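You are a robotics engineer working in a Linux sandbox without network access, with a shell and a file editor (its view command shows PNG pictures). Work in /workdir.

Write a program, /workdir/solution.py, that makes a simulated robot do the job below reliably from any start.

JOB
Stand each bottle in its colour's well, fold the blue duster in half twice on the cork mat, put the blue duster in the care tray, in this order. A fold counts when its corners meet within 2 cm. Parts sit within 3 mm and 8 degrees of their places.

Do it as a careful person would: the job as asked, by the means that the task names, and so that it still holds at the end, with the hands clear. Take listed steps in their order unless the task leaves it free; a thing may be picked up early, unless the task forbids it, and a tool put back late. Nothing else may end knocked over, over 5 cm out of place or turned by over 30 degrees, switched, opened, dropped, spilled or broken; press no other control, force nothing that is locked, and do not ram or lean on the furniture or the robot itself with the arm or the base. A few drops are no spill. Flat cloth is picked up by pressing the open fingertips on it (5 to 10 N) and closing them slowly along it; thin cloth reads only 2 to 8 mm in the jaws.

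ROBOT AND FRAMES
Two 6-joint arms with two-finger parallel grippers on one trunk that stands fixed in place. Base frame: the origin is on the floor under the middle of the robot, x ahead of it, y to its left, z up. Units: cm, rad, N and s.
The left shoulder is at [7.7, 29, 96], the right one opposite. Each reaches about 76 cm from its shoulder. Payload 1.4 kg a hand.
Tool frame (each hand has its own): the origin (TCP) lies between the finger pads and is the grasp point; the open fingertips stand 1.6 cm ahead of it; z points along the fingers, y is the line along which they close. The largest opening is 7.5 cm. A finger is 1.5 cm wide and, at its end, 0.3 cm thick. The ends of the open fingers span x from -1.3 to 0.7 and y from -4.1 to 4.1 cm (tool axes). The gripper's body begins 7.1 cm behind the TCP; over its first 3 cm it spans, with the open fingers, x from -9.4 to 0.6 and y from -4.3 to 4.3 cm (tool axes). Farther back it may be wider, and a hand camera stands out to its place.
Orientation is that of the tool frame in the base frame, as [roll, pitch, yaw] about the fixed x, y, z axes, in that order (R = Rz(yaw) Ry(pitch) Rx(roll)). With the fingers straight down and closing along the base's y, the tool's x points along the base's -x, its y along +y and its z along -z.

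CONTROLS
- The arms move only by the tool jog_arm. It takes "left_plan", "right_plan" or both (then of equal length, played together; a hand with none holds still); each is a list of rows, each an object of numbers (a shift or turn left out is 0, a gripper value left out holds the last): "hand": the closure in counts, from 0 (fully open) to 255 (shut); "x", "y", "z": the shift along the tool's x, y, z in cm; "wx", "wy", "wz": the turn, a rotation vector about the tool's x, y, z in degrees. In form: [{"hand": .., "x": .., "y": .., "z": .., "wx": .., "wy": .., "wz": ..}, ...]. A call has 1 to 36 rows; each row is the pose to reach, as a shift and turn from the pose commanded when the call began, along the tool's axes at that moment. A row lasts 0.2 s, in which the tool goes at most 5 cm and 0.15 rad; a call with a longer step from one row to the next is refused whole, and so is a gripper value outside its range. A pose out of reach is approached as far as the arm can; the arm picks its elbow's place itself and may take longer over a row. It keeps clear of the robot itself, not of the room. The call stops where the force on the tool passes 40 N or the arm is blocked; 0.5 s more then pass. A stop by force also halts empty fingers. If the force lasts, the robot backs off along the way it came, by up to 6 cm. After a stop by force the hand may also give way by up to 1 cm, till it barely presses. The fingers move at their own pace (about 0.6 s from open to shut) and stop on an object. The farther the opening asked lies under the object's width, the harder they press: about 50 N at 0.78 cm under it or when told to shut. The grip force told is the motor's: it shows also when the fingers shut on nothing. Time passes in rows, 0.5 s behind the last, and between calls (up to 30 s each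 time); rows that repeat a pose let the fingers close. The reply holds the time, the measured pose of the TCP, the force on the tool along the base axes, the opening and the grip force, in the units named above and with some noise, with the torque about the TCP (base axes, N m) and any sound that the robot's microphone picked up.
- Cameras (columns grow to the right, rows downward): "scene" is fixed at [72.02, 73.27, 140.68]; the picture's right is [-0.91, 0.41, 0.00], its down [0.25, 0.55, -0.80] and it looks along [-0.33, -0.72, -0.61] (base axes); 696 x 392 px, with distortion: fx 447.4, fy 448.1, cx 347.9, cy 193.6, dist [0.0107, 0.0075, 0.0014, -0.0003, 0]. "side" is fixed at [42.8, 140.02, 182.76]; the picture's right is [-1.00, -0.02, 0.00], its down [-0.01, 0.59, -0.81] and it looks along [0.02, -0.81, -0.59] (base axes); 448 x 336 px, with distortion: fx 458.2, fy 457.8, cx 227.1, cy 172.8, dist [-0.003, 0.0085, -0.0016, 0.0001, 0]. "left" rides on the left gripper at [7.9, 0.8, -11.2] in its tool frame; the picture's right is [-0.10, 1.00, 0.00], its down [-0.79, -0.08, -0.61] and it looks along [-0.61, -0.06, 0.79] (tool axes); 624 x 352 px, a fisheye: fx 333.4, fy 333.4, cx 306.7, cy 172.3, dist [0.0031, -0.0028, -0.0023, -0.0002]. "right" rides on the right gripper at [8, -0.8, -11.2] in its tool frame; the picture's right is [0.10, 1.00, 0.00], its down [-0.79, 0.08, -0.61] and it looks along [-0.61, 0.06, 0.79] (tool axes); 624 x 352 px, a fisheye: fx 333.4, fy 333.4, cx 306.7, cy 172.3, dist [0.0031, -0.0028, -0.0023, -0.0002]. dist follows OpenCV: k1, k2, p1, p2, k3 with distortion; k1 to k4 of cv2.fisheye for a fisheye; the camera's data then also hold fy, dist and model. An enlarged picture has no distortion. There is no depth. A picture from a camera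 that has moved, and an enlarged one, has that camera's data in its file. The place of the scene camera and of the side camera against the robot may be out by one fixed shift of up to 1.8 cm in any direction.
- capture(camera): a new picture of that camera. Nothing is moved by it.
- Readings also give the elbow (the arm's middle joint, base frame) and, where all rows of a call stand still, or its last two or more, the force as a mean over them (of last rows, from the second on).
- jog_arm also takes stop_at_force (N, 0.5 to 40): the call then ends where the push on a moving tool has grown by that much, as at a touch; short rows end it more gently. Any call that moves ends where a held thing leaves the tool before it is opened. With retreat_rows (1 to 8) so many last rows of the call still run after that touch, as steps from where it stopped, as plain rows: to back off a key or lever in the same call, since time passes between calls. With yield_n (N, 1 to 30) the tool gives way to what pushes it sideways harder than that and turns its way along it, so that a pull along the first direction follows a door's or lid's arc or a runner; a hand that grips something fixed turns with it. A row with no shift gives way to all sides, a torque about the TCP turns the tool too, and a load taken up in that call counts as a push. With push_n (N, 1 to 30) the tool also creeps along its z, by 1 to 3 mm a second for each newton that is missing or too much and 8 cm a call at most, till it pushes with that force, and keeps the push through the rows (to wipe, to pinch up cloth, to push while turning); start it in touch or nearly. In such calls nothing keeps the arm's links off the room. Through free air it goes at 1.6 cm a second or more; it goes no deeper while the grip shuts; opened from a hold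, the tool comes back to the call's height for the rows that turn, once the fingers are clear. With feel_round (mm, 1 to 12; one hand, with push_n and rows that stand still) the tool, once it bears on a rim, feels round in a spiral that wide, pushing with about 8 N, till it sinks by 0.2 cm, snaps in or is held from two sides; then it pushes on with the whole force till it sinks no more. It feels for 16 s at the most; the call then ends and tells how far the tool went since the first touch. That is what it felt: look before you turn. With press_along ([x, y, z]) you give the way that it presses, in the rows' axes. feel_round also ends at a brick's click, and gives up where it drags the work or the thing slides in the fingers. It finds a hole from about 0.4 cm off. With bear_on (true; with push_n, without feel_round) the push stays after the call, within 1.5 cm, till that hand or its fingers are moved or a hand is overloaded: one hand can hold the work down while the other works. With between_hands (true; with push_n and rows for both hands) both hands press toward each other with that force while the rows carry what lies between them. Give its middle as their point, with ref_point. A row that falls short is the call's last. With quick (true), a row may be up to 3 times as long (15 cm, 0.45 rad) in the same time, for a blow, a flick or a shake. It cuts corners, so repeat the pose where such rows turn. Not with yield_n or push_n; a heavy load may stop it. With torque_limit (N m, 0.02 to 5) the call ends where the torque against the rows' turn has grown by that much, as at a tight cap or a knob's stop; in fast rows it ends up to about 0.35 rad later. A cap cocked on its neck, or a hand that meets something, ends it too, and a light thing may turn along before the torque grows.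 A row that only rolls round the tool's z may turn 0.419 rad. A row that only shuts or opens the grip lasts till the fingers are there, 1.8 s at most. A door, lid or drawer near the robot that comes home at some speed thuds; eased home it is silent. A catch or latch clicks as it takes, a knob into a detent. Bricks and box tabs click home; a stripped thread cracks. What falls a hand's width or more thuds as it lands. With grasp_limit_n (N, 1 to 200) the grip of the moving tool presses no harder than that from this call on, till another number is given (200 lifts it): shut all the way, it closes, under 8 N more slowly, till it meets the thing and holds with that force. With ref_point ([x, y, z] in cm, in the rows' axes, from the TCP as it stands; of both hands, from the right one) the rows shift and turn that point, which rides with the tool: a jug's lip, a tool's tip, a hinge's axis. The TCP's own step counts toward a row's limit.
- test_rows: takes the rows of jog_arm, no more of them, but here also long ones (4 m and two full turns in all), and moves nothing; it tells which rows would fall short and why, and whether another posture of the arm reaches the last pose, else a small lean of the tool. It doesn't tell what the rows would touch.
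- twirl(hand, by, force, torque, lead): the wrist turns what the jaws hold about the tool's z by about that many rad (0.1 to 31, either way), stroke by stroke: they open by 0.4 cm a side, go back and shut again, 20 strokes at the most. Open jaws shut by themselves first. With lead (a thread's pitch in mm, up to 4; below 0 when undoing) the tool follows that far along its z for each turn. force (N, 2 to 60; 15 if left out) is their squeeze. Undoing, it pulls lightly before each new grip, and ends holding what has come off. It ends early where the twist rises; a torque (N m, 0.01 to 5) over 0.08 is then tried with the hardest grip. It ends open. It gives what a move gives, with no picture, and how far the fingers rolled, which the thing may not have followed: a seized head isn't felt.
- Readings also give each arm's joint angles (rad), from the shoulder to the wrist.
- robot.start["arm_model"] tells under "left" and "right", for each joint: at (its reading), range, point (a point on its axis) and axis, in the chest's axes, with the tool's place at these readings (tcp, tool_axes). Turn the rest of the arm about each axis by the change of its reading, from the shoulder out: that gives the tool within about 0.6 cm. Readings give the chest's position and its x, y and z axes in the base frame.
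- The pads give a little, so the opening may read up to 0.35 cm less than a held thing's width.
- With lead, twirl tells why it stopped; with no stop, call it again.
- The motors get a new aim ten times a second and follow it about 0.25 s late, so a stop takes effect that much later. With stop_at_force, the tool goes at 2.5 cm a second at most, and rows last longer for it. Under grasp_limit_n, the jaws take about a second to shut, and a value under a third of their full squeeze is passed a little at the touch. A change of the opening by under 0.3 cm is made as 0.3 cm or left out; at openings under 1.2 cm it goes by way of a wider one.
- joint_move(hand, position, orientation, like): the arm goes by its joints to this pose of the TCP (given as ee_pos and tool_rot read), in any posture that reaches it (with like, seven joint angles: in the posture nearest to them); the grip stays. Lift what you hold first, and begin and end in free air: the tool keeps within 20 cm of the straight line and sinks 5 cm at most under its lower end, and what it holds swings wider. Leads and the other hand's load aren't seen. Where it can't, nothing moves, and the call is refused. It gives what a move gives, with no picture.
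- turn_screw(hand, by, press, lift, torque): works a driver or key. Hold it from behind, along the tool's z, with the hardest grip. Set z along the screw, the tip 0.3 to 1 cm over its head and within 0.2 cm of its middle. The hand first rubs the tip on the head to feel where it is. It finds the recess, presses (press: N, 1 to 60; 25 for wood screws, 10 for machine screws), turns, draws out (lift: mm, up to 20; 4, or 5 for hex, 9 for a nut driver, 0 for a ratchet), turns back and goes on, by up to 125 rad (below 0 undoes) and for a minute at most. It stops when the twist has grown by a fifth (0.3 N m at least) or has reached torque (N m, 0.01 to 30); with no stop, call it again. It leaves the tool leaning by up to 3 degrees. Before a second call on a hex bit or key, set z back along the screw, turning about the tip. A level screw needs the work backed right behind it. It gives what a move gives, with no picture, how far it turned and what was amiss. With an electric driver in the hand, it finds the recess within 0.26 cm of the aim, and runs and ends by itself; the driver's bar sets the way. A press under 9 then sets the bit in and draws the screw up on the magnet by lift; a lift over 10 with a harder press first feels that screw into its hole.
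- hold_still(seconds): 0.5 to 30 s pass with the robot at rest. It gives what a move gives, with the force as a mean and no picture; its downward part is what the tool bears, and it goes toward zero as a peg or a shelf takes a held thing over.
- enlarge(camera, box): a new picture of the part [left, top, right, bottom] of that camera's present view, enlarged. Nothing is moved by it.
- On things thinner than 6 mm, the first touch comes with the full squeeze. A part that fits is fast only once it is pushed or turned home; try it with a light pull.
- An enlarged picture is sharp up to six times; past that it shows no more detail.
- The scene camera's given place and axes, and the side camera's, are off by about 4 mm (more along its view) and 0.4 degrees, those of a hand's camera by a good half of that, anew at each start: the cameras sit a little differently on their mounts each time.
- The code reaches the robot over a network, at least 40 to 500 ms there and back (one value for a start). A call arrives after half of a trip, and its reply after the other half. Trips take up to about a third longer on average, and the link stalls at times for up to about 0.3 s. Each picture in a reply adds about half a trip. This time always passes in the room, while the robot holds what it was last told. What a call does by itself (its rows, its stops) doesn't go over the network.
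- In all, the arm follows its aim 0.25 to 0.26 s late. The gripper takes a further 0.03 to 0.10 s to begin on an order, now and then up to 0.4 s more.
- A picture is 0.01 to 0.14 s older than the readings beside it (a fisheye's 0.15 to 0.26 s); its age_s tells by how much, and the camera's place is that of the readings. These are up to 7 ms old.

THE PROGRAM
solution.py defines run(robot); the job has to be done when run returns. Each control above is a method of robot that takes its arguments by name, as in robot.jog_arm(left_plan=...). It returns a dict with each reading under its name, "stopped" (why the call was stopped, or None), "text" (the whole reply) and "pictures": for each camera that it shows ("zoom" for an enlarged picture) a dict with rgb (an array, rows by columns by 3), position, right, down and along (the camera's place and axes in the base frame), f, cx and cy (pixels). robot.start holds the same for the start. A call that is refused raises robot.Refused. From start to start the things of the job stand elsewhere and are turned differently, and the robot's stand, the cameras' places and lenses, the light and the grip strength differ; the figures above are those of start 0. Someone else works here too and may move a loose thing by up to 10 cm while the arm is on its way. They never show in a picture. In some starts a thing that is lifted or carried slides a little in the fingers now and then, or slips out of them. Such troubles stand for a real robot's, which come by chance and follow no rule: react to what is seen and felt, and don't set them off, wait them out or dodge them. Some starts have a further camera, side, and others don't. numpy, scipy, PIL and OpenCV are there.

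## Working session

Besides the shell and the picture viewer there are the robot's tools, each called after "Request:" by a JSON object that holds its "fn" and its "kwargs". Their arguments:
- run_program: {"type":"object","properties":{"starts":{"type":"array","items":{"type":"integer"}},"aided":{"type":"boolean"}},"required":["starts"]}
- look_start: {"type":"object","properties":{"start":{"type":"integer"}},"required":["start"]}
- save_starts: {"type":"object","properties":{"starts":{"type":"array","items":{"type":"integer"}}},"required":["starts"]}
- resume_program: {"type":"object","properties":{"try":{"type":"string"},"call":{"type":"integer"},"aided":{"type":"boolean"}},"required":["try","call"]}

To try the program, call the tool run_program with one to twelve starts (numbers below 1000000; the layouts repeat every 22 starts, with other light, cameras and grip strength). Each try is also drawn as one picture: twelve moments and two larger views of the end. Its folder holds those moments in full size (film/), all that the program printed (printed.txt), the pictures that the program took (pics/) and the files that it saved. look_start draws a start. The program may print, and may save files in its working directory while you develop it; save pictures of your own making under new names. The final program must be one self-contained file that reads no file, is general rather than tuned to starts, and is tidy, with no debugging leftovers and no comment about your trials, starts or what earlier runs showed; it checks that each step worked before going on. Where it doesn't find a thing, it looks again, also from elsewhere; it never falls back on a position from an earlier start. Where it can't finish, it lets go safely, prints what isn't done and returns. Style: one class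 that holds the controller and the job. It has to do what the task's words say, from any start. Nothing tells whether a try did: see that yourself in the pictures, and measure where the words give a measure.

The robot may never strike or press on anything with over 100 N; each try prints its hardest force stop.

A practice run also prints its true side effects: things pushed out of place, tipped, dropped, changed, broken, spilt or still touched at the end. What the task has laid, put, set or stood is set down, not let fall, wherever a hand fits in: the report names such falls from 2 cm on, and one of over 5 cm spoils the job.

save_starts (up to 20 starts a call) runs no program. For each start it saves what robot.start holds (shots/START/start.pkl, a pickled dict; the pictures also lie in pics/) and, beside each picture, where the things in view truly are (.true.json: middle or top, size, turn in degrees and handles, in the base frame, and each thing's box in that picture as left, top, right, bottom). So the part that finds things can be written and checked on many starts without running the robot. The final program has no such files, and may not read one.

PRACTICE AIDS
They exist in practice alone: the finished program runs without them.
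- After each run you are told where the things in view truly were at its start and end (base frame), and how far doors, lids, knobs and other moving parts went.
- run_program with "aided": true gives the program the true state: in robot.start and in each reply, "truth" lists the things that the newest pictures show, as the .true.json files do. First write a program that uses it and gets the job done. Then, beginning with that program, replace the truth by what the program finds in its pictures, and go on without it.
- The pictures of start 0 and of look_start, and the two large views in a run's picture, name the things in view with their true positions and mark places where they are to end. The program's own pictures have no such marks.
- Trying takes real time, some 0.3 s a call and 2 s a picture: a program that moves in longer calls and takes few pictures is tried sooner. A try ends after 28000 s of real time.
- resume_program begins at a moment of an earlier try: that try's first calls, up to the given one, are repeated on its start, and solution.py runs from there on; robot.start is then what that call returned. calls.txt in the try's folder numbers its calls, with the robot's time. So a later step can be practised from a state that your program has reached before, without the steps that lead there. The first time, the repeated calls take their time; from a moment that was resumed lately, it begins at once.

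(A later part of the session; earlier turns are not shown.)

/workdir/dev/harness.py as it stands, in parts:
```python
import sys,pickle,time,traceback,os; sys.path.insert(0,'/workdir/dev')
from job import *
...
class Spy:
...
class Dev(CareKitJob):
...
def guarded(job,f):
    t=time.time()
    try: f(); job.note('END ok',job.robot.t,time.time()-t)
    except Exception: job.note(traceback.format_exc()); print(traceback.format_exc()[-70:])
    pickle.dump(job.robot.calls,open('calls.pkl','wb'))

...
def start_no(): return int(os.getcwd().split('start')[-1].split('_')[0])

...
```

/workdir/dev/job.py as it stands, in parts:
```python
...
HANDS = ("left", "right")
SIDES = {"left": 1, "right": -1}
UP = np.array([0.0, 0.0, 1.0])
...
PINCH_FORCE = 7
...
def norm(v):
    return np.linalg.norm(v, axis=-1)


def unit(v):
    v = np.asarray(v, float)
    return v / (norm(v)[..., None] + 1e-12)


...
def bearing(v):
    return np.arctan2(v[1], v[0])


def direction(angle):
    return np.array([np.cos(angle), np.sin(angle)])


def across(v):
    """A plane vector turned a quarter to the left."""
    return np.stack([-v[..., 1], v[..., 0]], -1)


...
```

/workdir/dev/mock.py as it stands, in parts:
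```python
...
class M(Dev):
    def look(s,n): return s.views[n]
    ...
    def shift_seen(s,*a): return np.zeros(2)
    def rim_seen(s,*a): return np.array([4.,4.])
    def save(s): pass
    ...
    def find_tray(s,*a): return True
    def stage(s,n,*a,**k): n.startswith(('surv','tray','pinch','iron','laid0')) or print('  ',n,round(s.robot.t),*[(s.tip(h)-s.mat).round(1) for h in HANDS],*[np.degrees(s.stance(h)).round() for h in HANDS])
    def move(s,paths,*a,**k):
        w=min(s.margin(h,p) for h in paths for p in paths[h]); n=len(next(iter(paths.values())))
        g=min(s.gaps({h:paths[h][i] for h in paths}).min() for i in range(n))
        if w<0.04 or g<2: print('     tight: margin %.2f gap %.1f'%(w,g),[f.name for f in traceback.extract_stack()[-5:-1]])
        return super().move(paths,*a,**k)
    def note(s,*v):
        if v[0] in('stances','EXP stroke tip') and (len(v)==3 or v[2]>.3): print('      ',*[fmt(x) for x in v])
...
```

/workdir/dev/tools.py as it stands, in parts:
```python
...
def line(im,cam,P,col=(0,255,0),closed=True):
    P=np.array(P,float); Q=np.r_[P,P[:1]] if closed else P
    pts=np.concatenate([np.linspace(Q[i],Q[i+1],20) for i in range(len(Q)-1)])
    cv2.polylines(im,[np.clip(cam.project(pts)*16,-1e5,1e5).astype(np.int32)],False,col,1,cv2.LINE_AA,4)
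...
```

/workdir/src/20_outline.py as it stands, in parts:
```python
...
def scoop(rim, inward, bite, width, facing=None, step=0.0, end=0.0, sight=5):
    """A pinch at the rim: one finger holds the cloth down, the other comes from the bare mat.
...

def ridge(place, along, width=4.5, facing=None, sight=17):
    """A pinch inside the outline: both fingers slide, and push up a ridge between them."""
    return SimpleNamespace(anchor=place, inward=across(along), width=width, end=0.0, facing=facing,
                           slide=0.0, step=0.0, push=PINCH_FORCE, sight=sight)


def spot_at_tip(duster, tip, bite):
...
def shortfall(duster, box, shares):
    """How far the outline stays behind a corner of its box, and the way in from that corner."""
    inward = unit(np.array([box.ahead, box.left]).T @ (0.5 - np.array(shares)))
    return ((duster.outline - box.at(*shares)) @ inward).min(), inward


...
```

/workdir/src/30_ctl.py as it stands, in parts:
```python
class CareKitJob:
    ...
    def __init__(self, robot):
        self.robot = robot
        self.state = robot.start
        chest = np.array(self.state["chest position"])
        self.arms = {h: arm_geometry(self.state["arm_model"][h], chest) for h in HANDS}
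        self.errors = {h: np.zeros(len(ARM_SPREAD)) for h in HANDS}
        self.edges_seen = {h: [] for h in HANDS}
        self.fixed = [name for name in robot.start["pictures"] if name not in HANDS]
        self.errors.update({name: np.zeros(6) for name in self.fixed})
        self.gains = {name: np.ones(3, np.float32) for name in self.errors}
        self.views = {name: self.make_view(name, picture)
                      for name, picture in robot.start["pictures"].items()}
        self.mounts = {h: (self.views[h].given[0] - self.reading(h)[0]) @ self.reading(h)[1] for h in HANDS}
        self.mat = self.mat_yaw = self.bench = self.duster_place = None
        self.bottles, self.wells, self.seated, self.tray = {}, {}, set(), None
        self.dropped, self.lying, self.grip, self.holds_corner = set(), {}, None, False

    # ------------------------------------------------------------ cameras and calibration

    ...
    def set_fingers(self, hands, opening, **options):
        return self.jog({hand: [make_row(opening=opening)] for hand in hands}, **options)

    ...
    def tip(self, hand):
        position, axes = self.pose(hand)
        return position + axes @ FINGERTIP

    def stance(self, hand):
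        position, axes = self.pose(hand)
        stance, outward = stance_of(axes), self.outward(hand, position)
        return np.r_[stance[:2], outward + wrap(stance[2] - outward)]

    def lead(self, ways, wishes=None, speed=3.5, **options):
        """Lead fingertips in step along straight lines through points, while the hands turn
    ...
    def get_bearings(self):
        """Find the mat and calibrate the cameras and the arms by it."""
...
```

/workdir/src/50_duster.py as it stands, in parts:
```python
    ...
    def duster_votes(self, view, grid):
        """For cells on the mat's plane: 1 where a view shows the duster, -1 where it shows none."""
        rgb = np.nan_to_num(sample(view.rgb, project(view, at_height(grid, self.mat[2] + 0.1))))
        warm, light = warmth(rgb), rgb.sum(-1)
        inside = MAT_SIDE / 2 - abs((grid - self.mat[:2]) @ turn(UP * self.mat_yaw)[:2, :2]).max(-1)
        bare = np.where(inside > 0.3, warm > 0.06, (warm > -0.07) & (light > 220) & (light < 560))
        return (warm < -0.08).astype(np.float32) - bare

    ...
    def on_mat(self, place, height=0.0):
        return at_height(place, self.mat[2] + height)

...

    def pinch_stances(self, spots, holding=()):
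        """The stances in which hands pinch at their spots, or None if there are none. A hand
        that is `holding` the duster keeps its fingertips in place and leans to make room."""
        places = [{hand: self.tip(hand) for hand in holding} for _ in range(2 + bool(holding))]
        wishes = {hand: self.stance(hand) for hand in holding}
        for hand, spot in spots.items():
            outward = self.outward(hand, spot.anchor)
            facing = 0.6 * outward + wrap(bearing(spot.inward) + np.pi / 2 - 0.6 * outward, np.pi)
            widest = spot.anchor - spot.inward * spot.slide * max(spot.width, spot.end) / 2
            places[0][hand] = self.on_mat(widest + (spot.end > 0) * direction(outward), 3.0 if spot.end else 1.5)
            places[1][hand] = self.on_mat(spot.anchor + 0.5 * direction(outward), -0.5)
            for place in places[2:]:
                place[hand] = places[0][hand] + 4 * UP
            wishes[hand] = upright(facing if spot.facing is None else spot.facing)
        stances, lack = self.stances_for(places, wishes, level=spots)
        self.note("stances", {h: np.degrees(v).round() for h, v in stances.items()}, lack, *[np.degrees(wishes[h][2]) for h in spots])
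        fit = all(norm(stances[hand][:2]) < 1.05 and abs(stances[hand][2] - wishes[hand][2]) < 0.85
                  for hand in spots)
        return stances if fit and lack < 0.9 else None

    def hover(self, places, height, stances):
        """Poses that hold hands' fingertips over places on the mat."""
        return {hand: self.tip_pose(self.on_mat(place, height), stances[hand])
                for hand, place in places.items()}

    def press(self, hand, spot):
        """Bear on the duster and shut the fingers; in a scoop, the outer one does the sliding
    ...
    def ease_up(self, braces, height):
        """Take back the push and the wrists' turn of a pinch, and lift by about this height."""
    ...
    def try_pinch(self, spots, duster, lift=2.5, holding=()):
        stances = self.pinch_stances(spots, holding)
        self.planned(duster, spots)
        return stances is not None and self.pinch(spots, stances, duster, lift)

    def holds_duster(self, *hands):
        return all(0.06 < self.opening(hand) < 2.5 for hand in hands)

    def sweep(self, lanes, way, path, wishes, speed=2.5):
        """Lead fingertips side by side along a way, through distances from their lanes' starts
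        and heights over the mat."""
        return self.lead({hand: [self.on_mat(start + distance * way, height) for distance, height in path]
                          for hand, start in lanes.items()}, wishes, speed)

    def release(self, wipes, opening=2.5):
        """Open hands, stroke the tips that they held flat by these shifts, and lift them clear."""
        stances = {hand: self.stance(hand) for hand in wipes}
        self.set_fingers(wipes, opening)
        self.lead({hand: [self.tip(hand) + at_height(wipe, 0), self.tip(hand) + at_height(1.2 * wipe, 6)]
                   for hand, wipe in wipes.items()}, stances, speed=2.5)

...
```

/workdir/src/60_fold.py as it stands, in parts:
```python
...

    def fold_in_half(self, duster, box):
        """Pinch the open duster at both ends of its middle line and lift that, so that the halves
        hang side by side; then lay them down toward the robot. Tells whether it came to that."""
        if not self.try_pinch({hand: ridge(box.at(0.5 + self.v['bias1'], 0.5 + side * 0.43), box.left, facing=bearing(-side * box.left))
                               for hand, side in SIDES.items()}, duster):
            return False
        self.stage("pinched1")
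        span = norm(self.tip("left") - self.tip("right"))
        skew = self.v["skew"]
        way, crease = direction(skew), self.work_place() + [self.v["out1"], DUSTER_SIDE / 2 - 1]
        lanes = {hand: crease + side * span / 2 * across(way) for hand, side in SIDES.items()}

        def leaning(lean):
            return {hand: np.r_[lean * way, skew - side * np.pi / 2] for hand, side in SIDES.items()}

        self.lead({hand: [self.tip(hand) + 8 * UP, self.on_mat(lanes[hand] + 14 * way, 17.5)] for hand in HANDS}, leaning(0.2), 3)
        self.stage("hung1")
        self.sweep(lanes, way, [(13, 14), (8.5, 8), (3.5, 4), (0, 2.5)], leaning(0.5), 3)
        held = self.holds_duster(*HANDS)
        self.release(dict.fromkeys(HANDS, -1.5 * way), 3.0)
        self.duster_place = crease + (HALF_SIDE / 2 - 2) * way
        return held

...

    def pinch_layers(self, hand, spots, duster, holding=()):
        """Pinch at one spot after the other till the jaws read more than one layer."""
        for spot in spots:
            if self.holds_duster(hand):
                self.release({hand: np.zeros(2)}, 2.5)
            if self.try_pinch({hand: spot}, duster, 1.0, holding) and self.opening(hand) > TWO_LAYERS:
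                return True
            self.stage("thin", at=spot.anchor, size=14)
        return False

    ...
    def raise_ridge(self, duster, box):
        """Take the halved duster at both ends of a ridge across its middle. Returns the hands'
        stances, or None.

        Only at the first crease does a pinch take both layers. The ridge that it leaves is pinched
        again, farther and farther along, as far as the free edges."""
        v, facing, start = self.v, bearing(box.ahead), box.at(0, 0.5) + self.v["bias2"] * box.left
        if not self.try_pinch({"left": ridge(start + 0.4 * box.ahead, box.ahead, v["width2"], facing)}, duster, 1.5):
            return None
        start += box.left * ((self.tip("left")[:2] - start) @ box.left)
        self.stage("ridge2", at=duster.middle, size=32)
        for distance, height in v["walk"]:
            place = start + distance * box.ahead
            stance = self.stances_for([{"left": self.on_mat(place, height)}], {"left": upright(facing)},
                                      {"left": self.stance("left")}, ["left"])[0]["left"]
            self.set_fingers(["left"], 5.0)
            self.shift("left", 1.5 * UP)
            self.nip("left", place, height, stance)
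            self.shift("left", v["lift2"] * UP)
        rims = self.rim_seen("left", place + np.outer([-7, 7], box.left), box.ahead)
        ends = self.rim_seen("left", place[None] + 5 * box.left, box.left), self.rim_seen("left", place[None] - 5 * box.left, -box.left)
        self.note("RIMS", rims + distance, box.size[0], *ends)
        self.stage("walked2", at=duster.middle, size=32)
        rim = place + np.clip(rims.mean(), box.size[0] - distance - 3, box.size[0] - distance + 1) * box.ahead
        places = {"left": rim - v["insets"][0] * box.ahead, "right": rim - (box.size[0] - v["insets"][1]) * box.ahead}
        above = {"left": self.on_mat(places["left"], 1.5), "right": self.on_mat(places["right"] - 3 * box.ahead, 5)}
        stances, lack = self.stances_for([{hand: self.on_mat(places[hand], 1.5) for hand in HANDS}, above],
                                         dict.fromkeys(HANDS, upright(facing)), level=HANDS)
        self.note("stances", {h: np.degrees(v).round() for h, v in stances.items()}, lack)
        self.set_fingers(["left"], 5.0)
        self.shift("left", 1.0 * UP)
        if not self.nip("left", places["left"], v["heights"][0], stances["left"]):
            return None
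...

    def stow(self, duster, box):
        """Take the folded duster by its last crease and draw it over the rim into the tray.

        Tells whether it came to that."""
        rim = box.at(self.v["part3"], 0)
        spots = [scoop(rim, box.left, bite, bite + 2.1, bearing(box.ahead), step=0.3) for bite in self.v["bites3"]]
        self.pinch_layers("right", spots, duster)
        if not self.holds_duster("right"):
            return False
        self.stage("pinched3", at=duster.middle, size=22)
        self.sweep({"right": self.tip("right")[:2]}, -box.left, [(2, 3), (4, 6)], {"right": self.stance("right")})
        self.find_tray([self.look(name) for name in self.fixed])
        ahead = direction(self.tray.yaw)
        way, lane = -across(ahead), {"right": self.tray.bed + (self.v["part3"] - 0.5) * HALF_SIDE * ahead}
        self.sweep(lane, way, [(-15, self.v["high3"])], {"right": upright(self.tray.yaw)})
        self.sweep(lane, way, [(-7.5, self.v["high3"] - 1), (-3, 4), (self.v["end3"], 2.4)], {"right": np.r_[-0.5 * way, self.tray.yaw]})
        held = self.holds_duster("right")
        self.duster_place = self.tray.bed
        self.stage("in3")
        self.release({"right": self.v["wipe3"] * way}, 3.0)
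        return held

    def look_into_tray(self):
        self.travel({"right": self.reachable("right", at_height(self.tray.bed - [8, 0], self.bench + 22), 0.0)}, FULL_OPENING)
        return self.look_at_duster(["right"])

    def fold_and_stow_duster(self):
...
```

```bash
cd /workdir && python3 - <<'E'
p='src/20_outline.py'; s=open(p).read()
s=s.replace('def ridge(place, along, width=4.5, facing=None, sight=17):','def ridge(place, along, width, end=0.0):')
s=s.replace('''    """A pinch inside the outline: both fingers slide, and push up a ridge between them."""
    return SimpleNamespace(anchor=place, inward=across(along), width=width, end=0.0, facing=facing,
                           slide=0.0, step=0.0, push=PINCH_FORCE, sight=sight)''','''    """A pinch inside the outline: both fingers slide, and push up a ridge between them.

    With an `end` wider than `width` they pull it flat instead."""
    return SimpleNamespace(anchor=place, inward=across(along), width=width, end=end, facing=bearing(along),
                           slide=0.0, step=0.0, push=PINCH_FORCE, sight=17)''')
open(p,'w').write(s)
p='src/50_duster.py'; s=open(p).read()
a=s.index("    def rim_seen"); b=s.index("    def pinch_stances")
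s=s[:a]+'''    def rim_seen(self, view, starts, way):
        """How far from some points on the duster a view shows its rim along a way, or NaN."""
        steps = np.arange(0, 14, 0.1)
        votes = self.duster_votes(view, starts[:, None] + steps[:, None] * way)
        rims = [steps[last] for line in votes for last in [np.cumsum(line - 0.01).argmax()]
                if line[last] > 0 and line[last:last + 12].sum() < 0]
        return np.mean(rims) if rims else np.nan

'''+s[b:]
open(p,'w').write(s)
p='src/30_ctl.py'; s=open(p).read()
s=s.replace("set(), {}, None, False\n","set(), {}, None, False\n        self.nudges = dict.fromkeys(HANDS, 0.0)\n")
open(p,'w').write(s)
p='src/60_fold.py'; s=open(p).read()
a=s.index("    def fold_in_half"); b=s.index("        span = norm(self.tip(\"left\") - self.tip(\"right\"))\n        skew")
s=s[:a]+'''    def pinch_middle(self, spots, duster, lift):
        """Pinch ridges that are to halve the duster, and tell whether they do.

        If they don't, they are pulled flat again, and the next ones are begun a little aside."""
        for hand, spot in spots.items():
            spot.anchor = spot.anchor + self.nudges[hand] * spot.inward
        if not self.try_pinch(spots, duster, lift):
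            return False
        self.nudges = dict.fromkeys(HANDS, 0.0)
        for hand, spot in spots.items():
            view, starts = self.look(hand), self.tip(hand)[:2] + np.outer([1.5, 2.5, 3.5], direction(spot.facing))
            halves = [self.rim_seen(view, starts + 6 * way, way) for way in (spot.inward, -spot.inward)]
            self.note("HALVES", hand, *halves, halves[0] - halves[1])
            if abs(halves[0] - halves[1]) > self.v["uneven"]:
                self.nudges[hand] = self.v["nudge"] * np.sign(halves[0] - halves[1])
        self.stage("ridge", at=duster.middle, size=34)
        if not any(self.nudges.values()):
            return True
        stances, places = ({hand: read(hand) for hand in spots} for read in (self.stance, self.tip))
        self.move({hand: [pose] for hand, pose in self.hover(places, 0.9, stances).items()}, speed=2.5)
        self.set_fingers(spots, 1.3)
        self.ease_up({hand: self.press(hand, ridge(places[hand][:2], direction(spot.facing), 1.3, min(spot.width + 1.5, 7.4)))
                      for hand, spot in spots.items()}, 4.0)
        self.stage("flattened", at=duster.middle, size=34)
        return False

    def fold_in_half(self, duster, box):
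        """Pinch the open duster at both ends of its middle line and lift that, so that the halves
        hang side by side; then lay them down toward the robot. Tells whether it came to that."""
        if not self.pinch_middle({hand: ridge(box.at(0.5, 0.5 + side * 0.43), -side * box.left, 4.5)
                                  for hand, side in SIDES.items()}, duster, 2.5):
            return False
        self.stage("pinched1")
'''+s[b:]
s=s.replace('''        self.lead({hand: [self.tip(hand) + 8 * UP, self.on_mat(lanes[hand] + 14 * way, 17.5)] for hand in HANDS}, leaning(0.2), 3)
''','''        self.sweep({hand: self.tip(hand)[:2] for hand in HANDS}, way, [(0, 16)], None, 3)
        self.sweep(lanes, way, [(14, 17.5)], leaning(0.2), 3)
''')
s=s.replace("[(13, 14), (8.5, 8), (3.5, 4), (0, 2.5)], leaning(0.5), 3)","[(13, 14), (8.5, 8), (3.5, 4), (0, 2.5)], leaning(self.v['lean1']), 3)")
a=s.index("    def pinch_layers"); b=s.index("    def nip")
s=s[:a]+s[b:]
s=s.replace('''box.at(0, 0.5) + self.v["bias2"] * box.left
        if not self.try_pinch({"left": ridge(start + 0.4 * box.ahead, box.ahead, v["width2"], facing)}, duster, 1.5):''','''box.at(0, 0.5)
        if not self.pinch_middle({"left": ridge(start + 0.4 * box.ahead, box.ahead, v["width2"])}, duster, 1.5):''')
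s=s.replace('''        self.stage("ridge2", at=duster.middle, size=32)
''','')
a=s.index("        rims = self.rim_seen("); b=s.index("        places = {\"left\": rim - v")
s=s[:a]+'''        view, rest = self.look("left"), box.size[0] - distance
        seen = self.rim_seen(view, place + np.outer([-8, -6, 6, 8], box.left) - box.ahead, box.ahead) - 1
        self.note("RIMS", seen - rest, *[self.rim_seen(view, (place + 6 * way)[None], way) for way in (box.left, -box.left)])
        self.stage("walked2", at=duster.middle, size=32)
        rim = place + (rest + np.clip(np.nan_to_num(seen - rest, nan=-1.5), -3, 1)) * box.ahead
'''+s[b:]
a=s.index("    def stow"); b=s.index("    def look_into_tray")
s=s[:a]+'''    def stow(self, duster, box):
        """Take the folded duster by the corner where its creases meet, since all layers are joined
        there, and draw it over the rim into the tray. Tells whether it came to that."""
        v = self.v
        short, inward = shortfall(duster, box, (0, 0))
        spot = scoop(box.at(0, 0) + short * inward, inward, v["bite3"], v["bite3"] + 1.8, step=0.3)
        if not self.try_pinch({"right": spot}, duster, 1.5):
            return False
        self.stage("pinched3", at=duster.middle, size=22)
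        facing = self.stance("right")[2]
        self.sweep({"right": self.tip("right")[:2]}, -inward, [(2, 3), (5, v["high3"])], {"right": np.r_[0.3 * inward, facing]})
        self.find_tray([self.look(name) for name in self.fixed])
        axes = np.array([direction(self.tray.yaw), across(direction(self.tray.yaw))])
        self.lead({"right": [self.on_mat(self.tray.bed + np.array(place) @ axes, height) for *place, height in v["path3"]]},
                  {"right": np.r_[v["lean3"] * unit(axes.sum(0)), self.tray.yaw - np.pi / 4]}, 2.5)
        held = self.holds_duster("right")
        self.duster_place = self.tray.bed
        self.stage("in3")
        self.release({"right": -v["wipe3"] * unit(axes.sum(0))}, 3.0)
        return held

'''+s[b:]
open(p,'w').write(s)
p='dev/mock.py'; s=open(p).read()
s=s.replace("return np.array([4.,4.])","return 4.")
s=s.replace("'laid0'))","'laid0','ridge','walk'))")
open(p,'w').write(s)
E
cat > dev/b.py <<'E'
import sys; sys.path.insert(0,'/workdir/dev')
from harness import *
BASE=dict(bite0=2.6,bite=2.2,short=.75,stop=-1.,lean0=.6,wipe0=1.5,uneven=1.7,nudge=.5,skew=.45,out1=5.,lean1=.8,back2=11.,taut=0.,end2=2.6,width2=7.,walk=[(5,1.2),(9,1.5)],lift2=1.,insets=(1.7,1.7),heights=(1.7,1.4),roll2=.4,wipe2=1.5,
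  bite3=2.4,high3=6.,path3=[(0,14,7),(0,6,6.5),(-1.5,0,5),(-4,-4,3.6),(-6.2,-6.2,2.6)],lean3=.5,wipe3=1.2,until=400)
ORDER=[154,155,156,157,158,159,160,161,162,163,164,175]
def variant(st):
    v=dict(BASE); i=ORDER.index(st)
    v.update(lean1=[.85,.55][i%2],width2=[7.,7.,5.5,5.5][i%4])
    v.update([{},dict(roll2=.7),dict(path3=[(0,14,11),(0,6,10),(-1.5,0,7),(-4,-4,4.2),(-6.2,-6.2,2.6)])][i%3])
    return v
def run(robot):
    j=Dev(Spy(robot)); st=start_no(); j.rounds=18; j.v=variant(st); j.note('VARIANT',{k:x for k,x in j.v.items() if x!=BASE[k]})
    def f():
        j.get_bearings()
        try: j.seat_bottles()
        except Unfinished as e: j.note('BOTTLES',e)
        j.fold_and_stow_duster()
    guarded(j,f)
E
grep -n "def " src/40_bottles.py; cat bak/src_088/b.py | tail -12; sh dev/build.sh; cd dev; python3 mock.py "[(58,22.5),(58,7.5),(43,12.5),(43,22.5),(48,7.5)]" "dict(roll2=.7,lean1=.85)" | cut -c1-150
```

```text
3:    def search_well(self, colour, views, centre, half, step):
15:    def find_well(self, colour, views):
22:    def search_fallen(self, colour, views, expected=None):
35:    def find_bottle(self, colour, views, expected=None):
53:    def find_tray(self, views):
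72:    def find_kit(self, views, held=None):
77:    def seek_kit(self):
88:    def room(self, pose, opening, colour):
93:    def best_hold(self, colour, foot, tilt):
103:    def plan_bottle(self, colour):
110:    def take_bottle(self, colour, tilt):
133:    def stand_back(self, colour):
138:    def holds_bottle(self):
141:    def let_go_of_bottle(self, opening=BOTTLE_OPENING - 0.5):
145:    def watch_bottle(self, colour):
159:    def slide(self):
163:    def bottle_path(self, goal):
180:    def carry_bottle(self, colour, goal):
202:    def sight_well(self, colour):
213:    def lower_bottle(self, ring):
219:        def step_to(height):
237:    def bring_bottle(self, colour, tilt, short):
249:    def seat_bottle(self, colour, tilt):
277:    def set_bottle_down(self):
284:    def holds_on_fallen(self, colour):
299:    def plan_raising(self, colour):
320:    def raise_bottle(self, colour):
342:    def stand_bottles(self):
MAT (58, 22.5)cat: bak/src_088/b.py: No such file or directory
Traceback (most recent call last):
  File "/workdir/dev/mock.py", line 52, in <module>
    for m in eval(sys.argv[1]): print('MAT',m); dry(dict(BASE,until=1e9,**eval(sys.argv[2])),'053_start11',m)
                                                ~~~^^^^^^^^^^^^^^^^^^^^^^^^^^^^^^^^^^^^^^^^^^^^^^^^^^^^^^^^^^
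  File "/workdir/dev/mock.py", line 49, in dry
    t=time.time(); j.fold_and_stow_duster(); print('sim',round(j.robot.t),'cpu %.1f'%(time.time()-t))
                   ~~~~~~~~~~~~~~~~~~~~~~^^
  File "/workdir/dev/job.py", line 1789, in fold_and_stow_duster
    folds = int(self.fold_in_half(duster, box))
                ~~~~~~~~~~~~~~~~~^^^^^^^^^^^^^
  File "/workdir/dev/job.py", line 1634, in fold_in_half
    if not self.pinch_middle({hand: ridge(box.at(0.5, 0.5 + side * 0.43), -side * box.left, 4.5)
           ~~~~~~~~~~~~~~~~~^^^^^^^^^^^^^^^^^^^^^^^^^^^^^^^^^^^^^^^^^^^^^^^^^^^^^^^^^^^^^^^^^^^^
  File "/workdir/dev/job.py", line 1610, in pinch_middle
    spot.anchor = spot.anchor + self.nudges[hand] * spot.inward
                                ^^^^^^^^^^^
AttributeError: 'M' object has no attribute 'nudges'
```

```bash
cd /workdir; ls; wc -l src/*.py; cat dev/b.py; cat dev/mock.py
```

```text
bak
dev
pics
queue.txt
runs
shots
solution.py
src
start0
   91 src/00_head.py
  383 src/10_geom.py
   80 src/20_outline.py
  404 src/30_ctl.py
  357 src/40_bottles.py
  198 src/50_duster.py
  279 src/60_fold.py
 1792 total
import sys; sys.path.insert(0,'/workdir/dev')
from harness import *
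BASE=dict(bite0=2.6,bite=2.2,short=.75,stop=-1.,lean0=.6,wipe0=1.5,uneven=1.7,nudge=.5,skew=.45,out1=5.,lean1=.8,back2=11.,taut=0.,end2=2.6,width2=7.,walk=[(5,1.2),(9,1.5)],lift2=1.,insets=(1.7,1.7),heights=(1.7,1.4),roll2=.4,wipe2=1.5,
  bite3=2.4,high3=6.,path3=[(0,14,7),(0,6,6.5),(-1.5,0,5),(-4,-4,3.6),(-6.2,-6.2,2.6)],lean3=.5,wipe3=1.2,until=400)
ORDER=[154,155,156,157,158,159,160,161,162,163,164,175]
def variant(st):
    v=dict(BASE); i=ORDER.index(st)
    v.update(lean1=[.85,.55][i%2],width2=[7.,7.,5.5,5.5][i%4])
    v.update([{},dict(roll2=.7),dict(path3=[(0,14,11),(0,6,10),(-1.5,0,7),(-4,-4,4.2),(-6.2,-6.2,2.6)])][i%3])
    return v
def run(robot):
    j=Dev(Spy(robot)); st=start_no(); j.rounds=18; j.v=variant(st); j.note('VARIANT',{k:x for k,x in j.v.items() if x!=BASE[k]})
    def f():
        j.get_bearings()
        try: j.seat_bottles()
        except Unfinished as e: j.note('BOTTLES',e)
        j.fold_and_stow_duster()
    guarded(j,f)
"""Dry run of the duster steps on an ideal robot, with synthetic maps."""
from harness import *
import glob
class Fake:
    def __init__(s,st): s.st=dict(st); s.f=open('/tmp/mock.log','w'); s.n=0; s.truth={}; s.t=0; s.calls=[]
    def jog_arm(s,**k):
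        s.n+=1; rows=0
        for h in HANDS:
            if h+'_plan' in k:
                P=k[h+'_plan']; rows=len(P); r=P[-1]; R=Rotation.from_euler('xyz',s.st[h+'_tool_rot']).as_matrix()
                d=np.array([r['x'],r['y'],r['z']])
                if 'stop_at_force' in k: d=d*0.11
                s.st[h+'_ee_pos']=(np.array(s.st[h+'_ee_pos'])+R@d).tolist()
                s.st[h+'_tool_rot']=Rotation.from_matrix(R@turn(np.radians([r['wx'],r['wy'],r['wz']]))).as_euler('xyz').tolist()
                if 'hand' in r: s.st[h+'_gripper_width']=max(.3,7.5*(1-r['hand']/255))
        s.t+=.2*rows+.7; s.st=dict(s.st,stopped=None,text=''); return s.st
    def hold_still(s,seconds): s.t+=seconds; return s.st
class M(Dev):
    def look(s,n): return s.views[n]
    def look_closer(s,n,p): return s.views[n]
    def shift_seen(s,*a): return np.zeros(2)
    def rim_seen(s,*a): return 4.
    def save(s): pass
    def peek(s,*a): pass
    def short(s,*a): pass
    def planned(s,*a): pass
    def find_tray(s,*a): return True
    def stage(s,n,*a,**k): n.startswith(('surv','tray','pinch','iron','laid0','ridge','walk')) or print('  ',n,round(s.robot.t),*[(s.tip(h)-s.mat).round(1) for h in HANDS],*[np.degrees(s.stance(h)).round() for h in HANDS])
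    def move(s,paths,*a,**k):
        w=min(s.margin(h,p) for h in paths for p in paths[h]); n=len(next(iter(paths.values())))
        g=min(s.gaps({h:paths[h][i] for h in paths}).min() for i in range(n))
        if w<0.04 or g<2: print('     tight: margin %.2f gap %.1f'%(w,g),[f.name for f in traceback.extract_stack()[-5:-1]])
        return super().move(paths,*a,**k)
    def note(s,*v):
        if v[0] in('stances','EXP stroke tip') and (len(v)==3 or v[2]>.3): print('      ',*[fmt(x) for x in v])
    def look_at_duster(s,hands):
        g=plane_grid(s.duster_place,34,.2); w=s.work_place(); P=s.script.pop(0)
        if len(P)==3: P=rectangle(s.duster_place,s.v['skew'],np.array(P[:2]))-w
        if len(P)==2: c,size=P; P=np.array(c)+(SQUARE+.5)*size
        mask=cv2.fillPoly(np.zeros(g.shape[:2],np.uint8),[((np.array(P)+w-g[0,0])/.2).round().astype(np.int32)],1)>0
        return make_map(g,mask,mask&False,[])
def dry(v,ck='018_start4',mat=None):
    j=restore(M,sorted(glob.glob(f'/workdir/runs/{ck}/ck*'),key=lambda f:int(f.split('ck')[-1][:-4]))[0]); j.robot=Fake(j.state); j.v=v; j.rounds=9
    if mat is not None:
        d=np.array(mat)-j.mat[:2]; j.mat[:2]+=d; j.tray.bed+=d; j.tray.middle+=d; j.duster_place=j.mat[:2].copy()
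        for b in j.bottles.values(): b[:2]+=d
    tb=j.tray.bed-j.work_place()
    j.holds_corner=False; j.script=[((0,0),(26.4,29.4)),((0,0),(29.4,29.4)),((0,0),(29.4,29.4)),(14.4,29.4,0),(14.7,14.7,0),(tb-7.5,(14.7,14.7))]
    t=time.time(); j.fold_and_stow_duster(); print('sim',round(j.robot.t),'cpu %.1f'%(time.time()-t))
if __name__=='__main__':
    from b import BASE
    for m in eval(sys.argv[1]): print('MAT',m); dry(dict(BASE,until=1e9,**eval(sys.argv[2])),'053_start11',m)
```

```bash
cd /workdir; cat src/60_fold.py
```

```text
    # ------------------------------------------------------------ opening and folding the duster

    def work_place(self):
        """Where the open duster's near right corner belongs: on the mat, with all in reach."""
        corner = rectangle(self.mat, self.mat_yaw, MAT_SIDE - 2.6)[0]
        return np.array([max(corner[0], self.arms["right"].base[0] + 28), corner[1]])

    def hang(self, wishes):
        """Lift the duster clear of the mat, square it to the robot and pull it taut.

        Returns the span between the hands, or 0 if only one holds it."""
        tips = np.array([self.tip(hand) for hand in wishes])
        first, half = tips.mean(0), (tips[0] - tips[-1]) * [0.5, 0.5, 0]
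        last = self.on_mat(self.work_place() + [-6, DUSTER_SIDE / 2], DUSTER_SIDE + 3.5)
        spin = UP * wrap(np.pi / 2 - bearing(half))
        self.lead({hand: [first + (last - first) * [part ** 2, part, np.sin(part * np.pi / 2)]
                          + side * turn(spin * part) @ half for part in (0.25, 0.5, 0.75, 1)]
                   for hand, side in zip(wishes, (1, -1))}, wishes)
        if self.holds_duster(*HANDS):
            half = np.array([0, 0.7 * DUSTER_SIDE, 0])
            self.lead({"left": [last + half], "right": [last - half]}, wishes, stop_at_force=6)
        return norm(self.tip("left") - self.tip("right")) * self.holds_duster(*HANDS)

    def draw_out(self, wishes, by_corners):
        """Hang the duster up and draw it out over the mat, as far as what hangs under the hands
        is long: away from the robot, so that its free corners come to lie near.

        If it is held `by_corners` and these are a side apart, lay it down toward the robot and
        let go of it."""
        span = self.hang(wishes) - 0.7
        if idle := [hand for hand in HANDS if not self.holds_duster(hand)]:
            self.travel({hand: self.lookout(hand, 0.1) for hand in idle}, FULL_OPENING)
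        right = self.work_place() + [0, 9 if idle else np.clip((DUSTER_SIDE - span) / 2, -2, 5)]
        lanes = {"left": right + [0, 6 if idle else max(span, 18)], "right": right}
        lanes = {hand: lanes[hand] for hand in HANDS if hand not in idle}
        self.duster_place = self.work_place() + DUSTER_SIDE / 2
        if by_corners and 23 < span < DUSTER_SIDE:
            self.sweep(lanes, AHEAD, DRAW_BACK[:2], wishes, 3.5)
            self.sweep(lanes, AHEAD, DRAW_BACK[2:], {hand: wish + [self.v["lean0"], 0, 0] for hand, wish in wishes.items()}, 3.5)
            self.stage("laid0", at=self.duster_place, size=32)
            self.release({hand: self.v["wipe0"] * np.array([-1, side]) for hand, side in SIDES.items()}, 3.0)
        else:
            path = DRAW_BY_CORNER if idle else DRAW_BY_DIAGONAL if span > DUSTER_SIDE else DRAW_BY_EDGE
            self.sweep(lanes, AHEAD, path, wishes, 3.5)

    def take_tip(self, hand, duster, cost, holding, bite):
        """Pinch the best tip of the outline that the hand can reach. Tells whether there was one."""
        for tip in tips_by(duster, cost)[:3]:
            spots = {hand: spot_at_tip(duster, tip, bite)}
            apart = all(norm(spots[hand].anchor - self.tip(other)[:2]) > 8 for other in holding)
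            if stances := apart and self.pinch_stances(spots, holding):
                self.planned(duster, spots)
                self.pinch(spots, stances, duster, 1.5)
                return True
        return False

    def spread(self, duster, keeper):
        """Hang the duster up by two tips and draw it out. Returns the hand that still holds it.

        What hangs lowest and then trails is a corner. The free hand takes that, and the other
        lets go in its turn, till the two hold the ends of one edge."""
        if keeper:
            hand, held = HANDS[keeper == "left"], self.tip(keeper)
            order = keeper, hand
            for again in (False, True):
                duster = self.survey_duster(keeper) if again else duster
                if (not self.take_tip(hand, duster, lambda p: p[:, 0] + 0.15 * abs(p[:, 1] - held[1]), [keeper], self.v['bite'] + 0.6 * again)
                        or self.holds_duster(hand)):
                    break
            if not self.holds_duster(hand):
                return None
            by_corners, self.holds_corner = self.holds_corner, True
        else:
            by_corners = self.holds_corner = duster.area > 0.8 * DUSTER_SIDE ** 2
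            order = "right", "left"
            for hand, side in zip(order, (1, -1)):
                self.take_tip(hand, duster, lambda p: 0.5 * p[:, 0] + side * p[:, 1],
                              list(filter(self.holds_duster, HANDS)), self.v['bite0'])
        holders = list(filter(self.holds_duster, HANDS))
        if not holders:
            return None
        spin = wrap(np.pi / 2 - bearing(self.tip("left") - self.tip("right"))) * (len(holders) - 1)
        if len(holders) == 1:
            other = HANDS[holders == ["left"]]
            self.travel({other: self.lookout(other, 0.1)}, FULL_OPENING)
        self.draw_out({hand: upright(np.clip(self.stance(hand)[2] + spin, -1.2, 1.2)) for hand in holders},
                      by_corners)
        holders = list(filter(self.holds_duster, order))
        self.let_go(holders[:-1])
        return holders[-1] if holders else None

    def pinch_middle(self, spots, duster, lift):
        """Pinch ridges that are to halve the duster, and tell whether they do.

        If they don't, they are pulled flat again, and the next ones are begun a little aside."""
        for hand, spot in spots.items():
            spot.anchor = spot.anchor + self.nudges[hand] * spot.inward
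        if not self.try_pinch(spots, duster, lift):
            return False
        self.nudges = dict.fromkeys(HANDS, 0.0)
        for hand, spot in spots.items():
            view, starts = self.look(hand), self.tip(hand)[:2] + np.outer([1.5, 2.5, 3.5], direction(spot.facing))
            halves = [self.rim_seen(view, starts + 6 * way, way) for way in (spot.inward, -spot.inward)]
            self.note("HALVES", hand, *halves, halves[0] - halves[1])
            if abs(halves[0] - halves[1]) > self.v["uneven"]:
                self.nudges[hand] = self.v["nudge"] * np.sign(halves[0] - halves[1])
        self.stage("ridge", at=duster.middle, size=34)
        if not any(self.nudges.values()):
            return True
        stances, places = ({hand: read(hand) for hand in spots} for read in (self.stance, self.tip))
        self.move({hand: [pose] for hand, pose in self.hover(places, 0.9, stances).items()}, speed=2.5)
        self.set_fingers(spots, 1.3)
        self.ease_up({hand: self.press(hand, ridge(places[hand][:2], direction(spot.facing), 1.3, min(spot.width + 1.5, 7.4)))
                      for hand, spot in spots.items()}, 4.0)
        self.stage("flattened", at=duster.middle, size=34)
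        return False

    def fold_in_half(self, duster, box):
        """Pinch the open duster at both ends of its middle line and lift that, so that the halves
        hang side by side; then lay them down toward the robot. Tells whether it came to that."""
        if not self.pinch_middle({hand: ridge(box.at(0.5, 0.5 + side * 0.43), -side * box.left, 4.5)
                                  for hand, side in SIDES.items()}, duster, 2.5):
            return False
        self.stage("pinched1")
        span = norm(self.tip("left") - self.tip("right"))
        skew = self.v["skew"]
        way, crease = direction(skew), self.work_place() + [self.v["out1"], DUSTER_SIDE / 2 - 1]
        lanes = {hand: crease + side * span / 2 * across(way) for hand, side in SIDES.items()}

        def leaning(lean):
            return {hand: np.r_[lean * way, skew - side * np.pi / 2] for hand, side in SIDES.items()}

        self.sweep({hand: self.tip(hand)[:2] for hand in HANDS}, way, [(0, 16)], None, 3)
        self.sweep(lanes, way, [(14, 17.5)], leaning(0.2), 3)
        self.stage("hung1")
        self.sweep(lanes, way, [(13, 14), (8.5, 8), (3.5, 4), (0, 2.5)], leaning(self.v['lean1']), 3)
        held = self.holds_duster(*HANDS)
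        self.release(dict.fromkeys(HANDS, -1.5 * way), 3.0)
        self.duster_place = crease + (HALF_SIDE / 2 - 2) * way
        return held

    def iron_corners(self, duster, box):
        """Stroke the open duster's curled corners flat: one finger holds, the other goes outward."""
        for shares in ((1, 1), (1, 0), (0, 1), (0, 0)):
            hand, (short, inward) = HANDS[1 - shares[1]], shortfall(duster, box, shares)
            self.short(box, shares, short, "before")
            if short > self.v["short"] or shares[0] == 0:
                start = max(5.6, 2 * short + 1.5)
                spot = scoop(box.at(*shares), inward, start, 1.3, step=-0.1, end=min(start - self.v["stop"], 7.3))
                self.try_pinch({hand: spot}, duster, 3.0)
                self.stage("ironed", at=box.at(*shares), size=16)
                self.short(box, shares, short, "after")
                self.travel({hand: self.lookout(hand, 0.1)}, FULL_OPENING)

    def nip(self, hand, place, height, stance):
        """Straddle a standing ridge from above and shut the fingers on it."""
        poses = [self.tip_pose(self.on_mat(place, level), stance) for level in (4, height + 1, height)]
        self.move({hand: poses[:2]}, 2.0)
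        self.settle({hand: poses[2]}, 0.2)
        self.jog({hand: [make_row(opening=opening) for opening in (4, 3, 2, 1, 0)]})
        self.set_fingers([hand], 0)
        self.note("PINCH nip", hand, self.opening(hand), self.tip(hand) - self.mat)
        return self.opening(hand) > TWO_LAYERS

    def raise_ridge(self, duster, box):
        """Take the halved duster at both ends of a ridge across its middle. Returns the hands'
        stances, or None.

        Only at the first crease does a pinch take both layers. The ridge that it leaves is pinched
        again, farther and farther along, as far as the free edges."""
        v, facing, start = self.v, bearing(box.ahead), box.at(0, 0.5)
        if not self.pinch_middle({"left": ridge(start + 0.4 * box.ahead, box.ahead, v["width2"])}, duster, 1.5):
            return None
        start += box.left * ((self.tip("left")[:2] - start) @ box.left)
        for distance, height in v["walk"]:
            place = start + distance * box.ahead
            stance = self.stances_for([{"left": self.on_mat(place, height)}], {"left": upright(facing)},
                                      {"left": self.stance("left")}, ["left"])[0]["left"]
            self.set_fingers(["left"], 5.0)
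            self.shift("left", 1.5 * UP)
            self.nip("left", place, height, stance)
            self.shift("left", v["lift2"] * UP)
        view, rest = self.look("left"), box.size[0] - distance
        seen = self.rim_seen(view, place + np.outer([-8, -6, 6, 8], box.left) - box.ahead, box.ahead) - 1
        self.note("RIMS", seen - rest, *[self.rim_seen(view, (place + 6 * way)[None], way) for way in (box.left, -box.left)])
        self.stage("walked2", at=duster.middle, size=32)
        rim = place + (rest + np.clip(np.nan_to_num(seen - rest, nan=-1.5), -3, 1)) * box.ahead
        places = {"left": rim - v["insets"][0] * box.ahead, "right": rim - (box.size[0] - v["insets"][1]) * box.ahead}
        above = {"left": self.on_mat(places["left"], 1.5), "right": self.on_mat(places["right"] - 3 * box.ahead, 5)}
        stances, lack = self.stances_for([{hand: self.on_mat(places[hand], 1.5) for hand in HANDS}, above],
                                         dict.fromkeys(HANDS, upright(facing)), level=HANDS)
        self.note("stances", {h: np.degrees(v).round() for h, v in stances.items()}, lack)
        self.set_fingers(["left"], 5.0)
        self.shift("left", 1.0 * UP)
        if not self.nip("left", places["left"], v["heights"][0], stances["left"]):
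            return None
        self.travel({"right": self.tip_pose(above["right"], stances["right"])}, 5.0)
        return stances if self.nip("right", places["right"], v["heights"][1], stances["right"]) else None

    def fold_strip(self, duster, box):
        """Fold the halved duster in the same way, and lay it down toward the tray. Tells whether
        it came to that."""
        v = self.v
        if not (stances := self.raise_ridge(duster, box)):
            return False
        self.stage("pinched2", at=duster.middle, size=26)
        span = norm((self.tip("left") - self.tip("right"))[:2]) + v["taut"]
        way, near = box.left, self.tip("right")[:2] - v["back2"] * box.left
        lanes = {"left": near + span * box.ahead, "right": near}
        self.sweep(lanes, way, [(v["back2"], 8), (14, 17.5)], stances, 3)
        self.stage("hung2", at=near + [6, 15], size=30)
        self.sweep(lanes, way, [(12.5, 14), (8, 8), (3, 4), (0, v["end2"])],
                   {hand: stance + np.r_[v["roll2"] * way, 0] for hand, stance in stances.items()}, 3)
        self.stage("laid2", at=near + [6, 8], size=22)
        held = self.holds_duster(*HANDS)
        self.release(dict.fromkeys(HANDS, -v["wipe2"] * way), 3.0)
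        self.duster_place = near + span / 2 * box.ahead + (HALF_SIDE / 2 - 1) * way
        self.lead({"right": [self.tip("right") + at_height(-8 * box.ahead - 6 * way, 4)]}, {"right": self.stance("right")})
        return held

    def stow(self, duster, box):
        """Take the folded duster by the corner where its creases meet, since all layers are joined
        there, and draw it over the rim into the tray. Tells whether it came to that."""
        v = self.v
        short, inward = shortfall(duster, box, (0, 0))
        spot = scoop(box.at(0, 0) + short * inward, inward, v["bite3"], v["bite3"] + 1.8, step=0.3)
        if not self.try_pinch({"right": spot}, duster, 1.5):
            return False
        self.stage("pinched3", at=duster.middle, size=22)
        facing = self.stance("right")[2]
        self.sweep({"right": self.tip("right")[:2]}, -inward, [(2, 3), (5, v["high3"])], {"right": np.r_[0.3 * inward, facing]})
        self.find_tray([self.look(name) for name in self.fixed])
        axes = np.array([direction(self.tray.yaw), across(direction(self.tray.yaw))])
        self.lead({"right": [self.on_mat(self.tray.bed + np.array(place) @ axes, height) for *place, height in v["path3"]]},
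                  {"right": np.r_[v["lean3"] * unit(axes.sum(0)), self.tray.yaw - np.pi / 4]}, 2.5)
        held = self.holds_duster("right")
        self.duster_place = self.tray.bed
        self.stage("in3")
        self.release({"right": -v["wipe3"] * unit(axes.sum(0))}, 3.0)
        return held

    def look_into_tray(self):
        self.travel({"right": self.reachable("right", at_height(self.tray.bed - [8, 0], self.bench + 22), 0.0)}, FULL_OPENING)
        return self.look_at_duster(["right"])

    def fold_and_stow_duster(self):
        folds, keeper, ironed = 0, None, False
        for _ in range(self.rounds):
            if self.state["t"] > self.v["until"] + 120 * folds:
                break
            if not keeper:
                self.let_go(HANDS)
            duster = self.survey_duster(keeper)
            box = box_of(duster)
            shown = folds_shown(box)
            self.note("BOX", folds, keeper, shown, box.at(0, 0) - self.mat[:2], np.degrees(bearing(box.ahead)), box.size, box.filled)
            self.stage("survey%d" % folds, at=duster.middle, size=32)
            if keeper and duster.area > 0.7 * DUSTER_SIDE ** 2:
                keeper = None
            elif folds == 2 and box.size.max() < 19:
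                self.save()
                self.peek("left", box.at(1, 1))
                if self.stow(duster, box):
                    box = box_of(self.look_into_tray())
                    self.note("BOX tray", box.at(0.5, 0.5) - self.tray.bed, np.degrees(bearing(box.ahead)), box.size, box.filled)
                    self.stage("tray", at=self.tray.bed, size=26)
                    return
            elif folds and shown == 1:
                self.save()
                folds = 1 + self.fold_strip(duster, box)
            elif shown == 0 and not keeper and not ironed:
                self.iron_corners(duster, box)
                ironed = True
            elif shown == 0 and not keeper:
                self.save()
                folds = int(self.fold_in_half(duster, box))
            else:
                folds, ironed, keeper = 0, False, self.spread(duster, keeper)
        raise Unfinished("the duster could not be folded and put in the tray")
```

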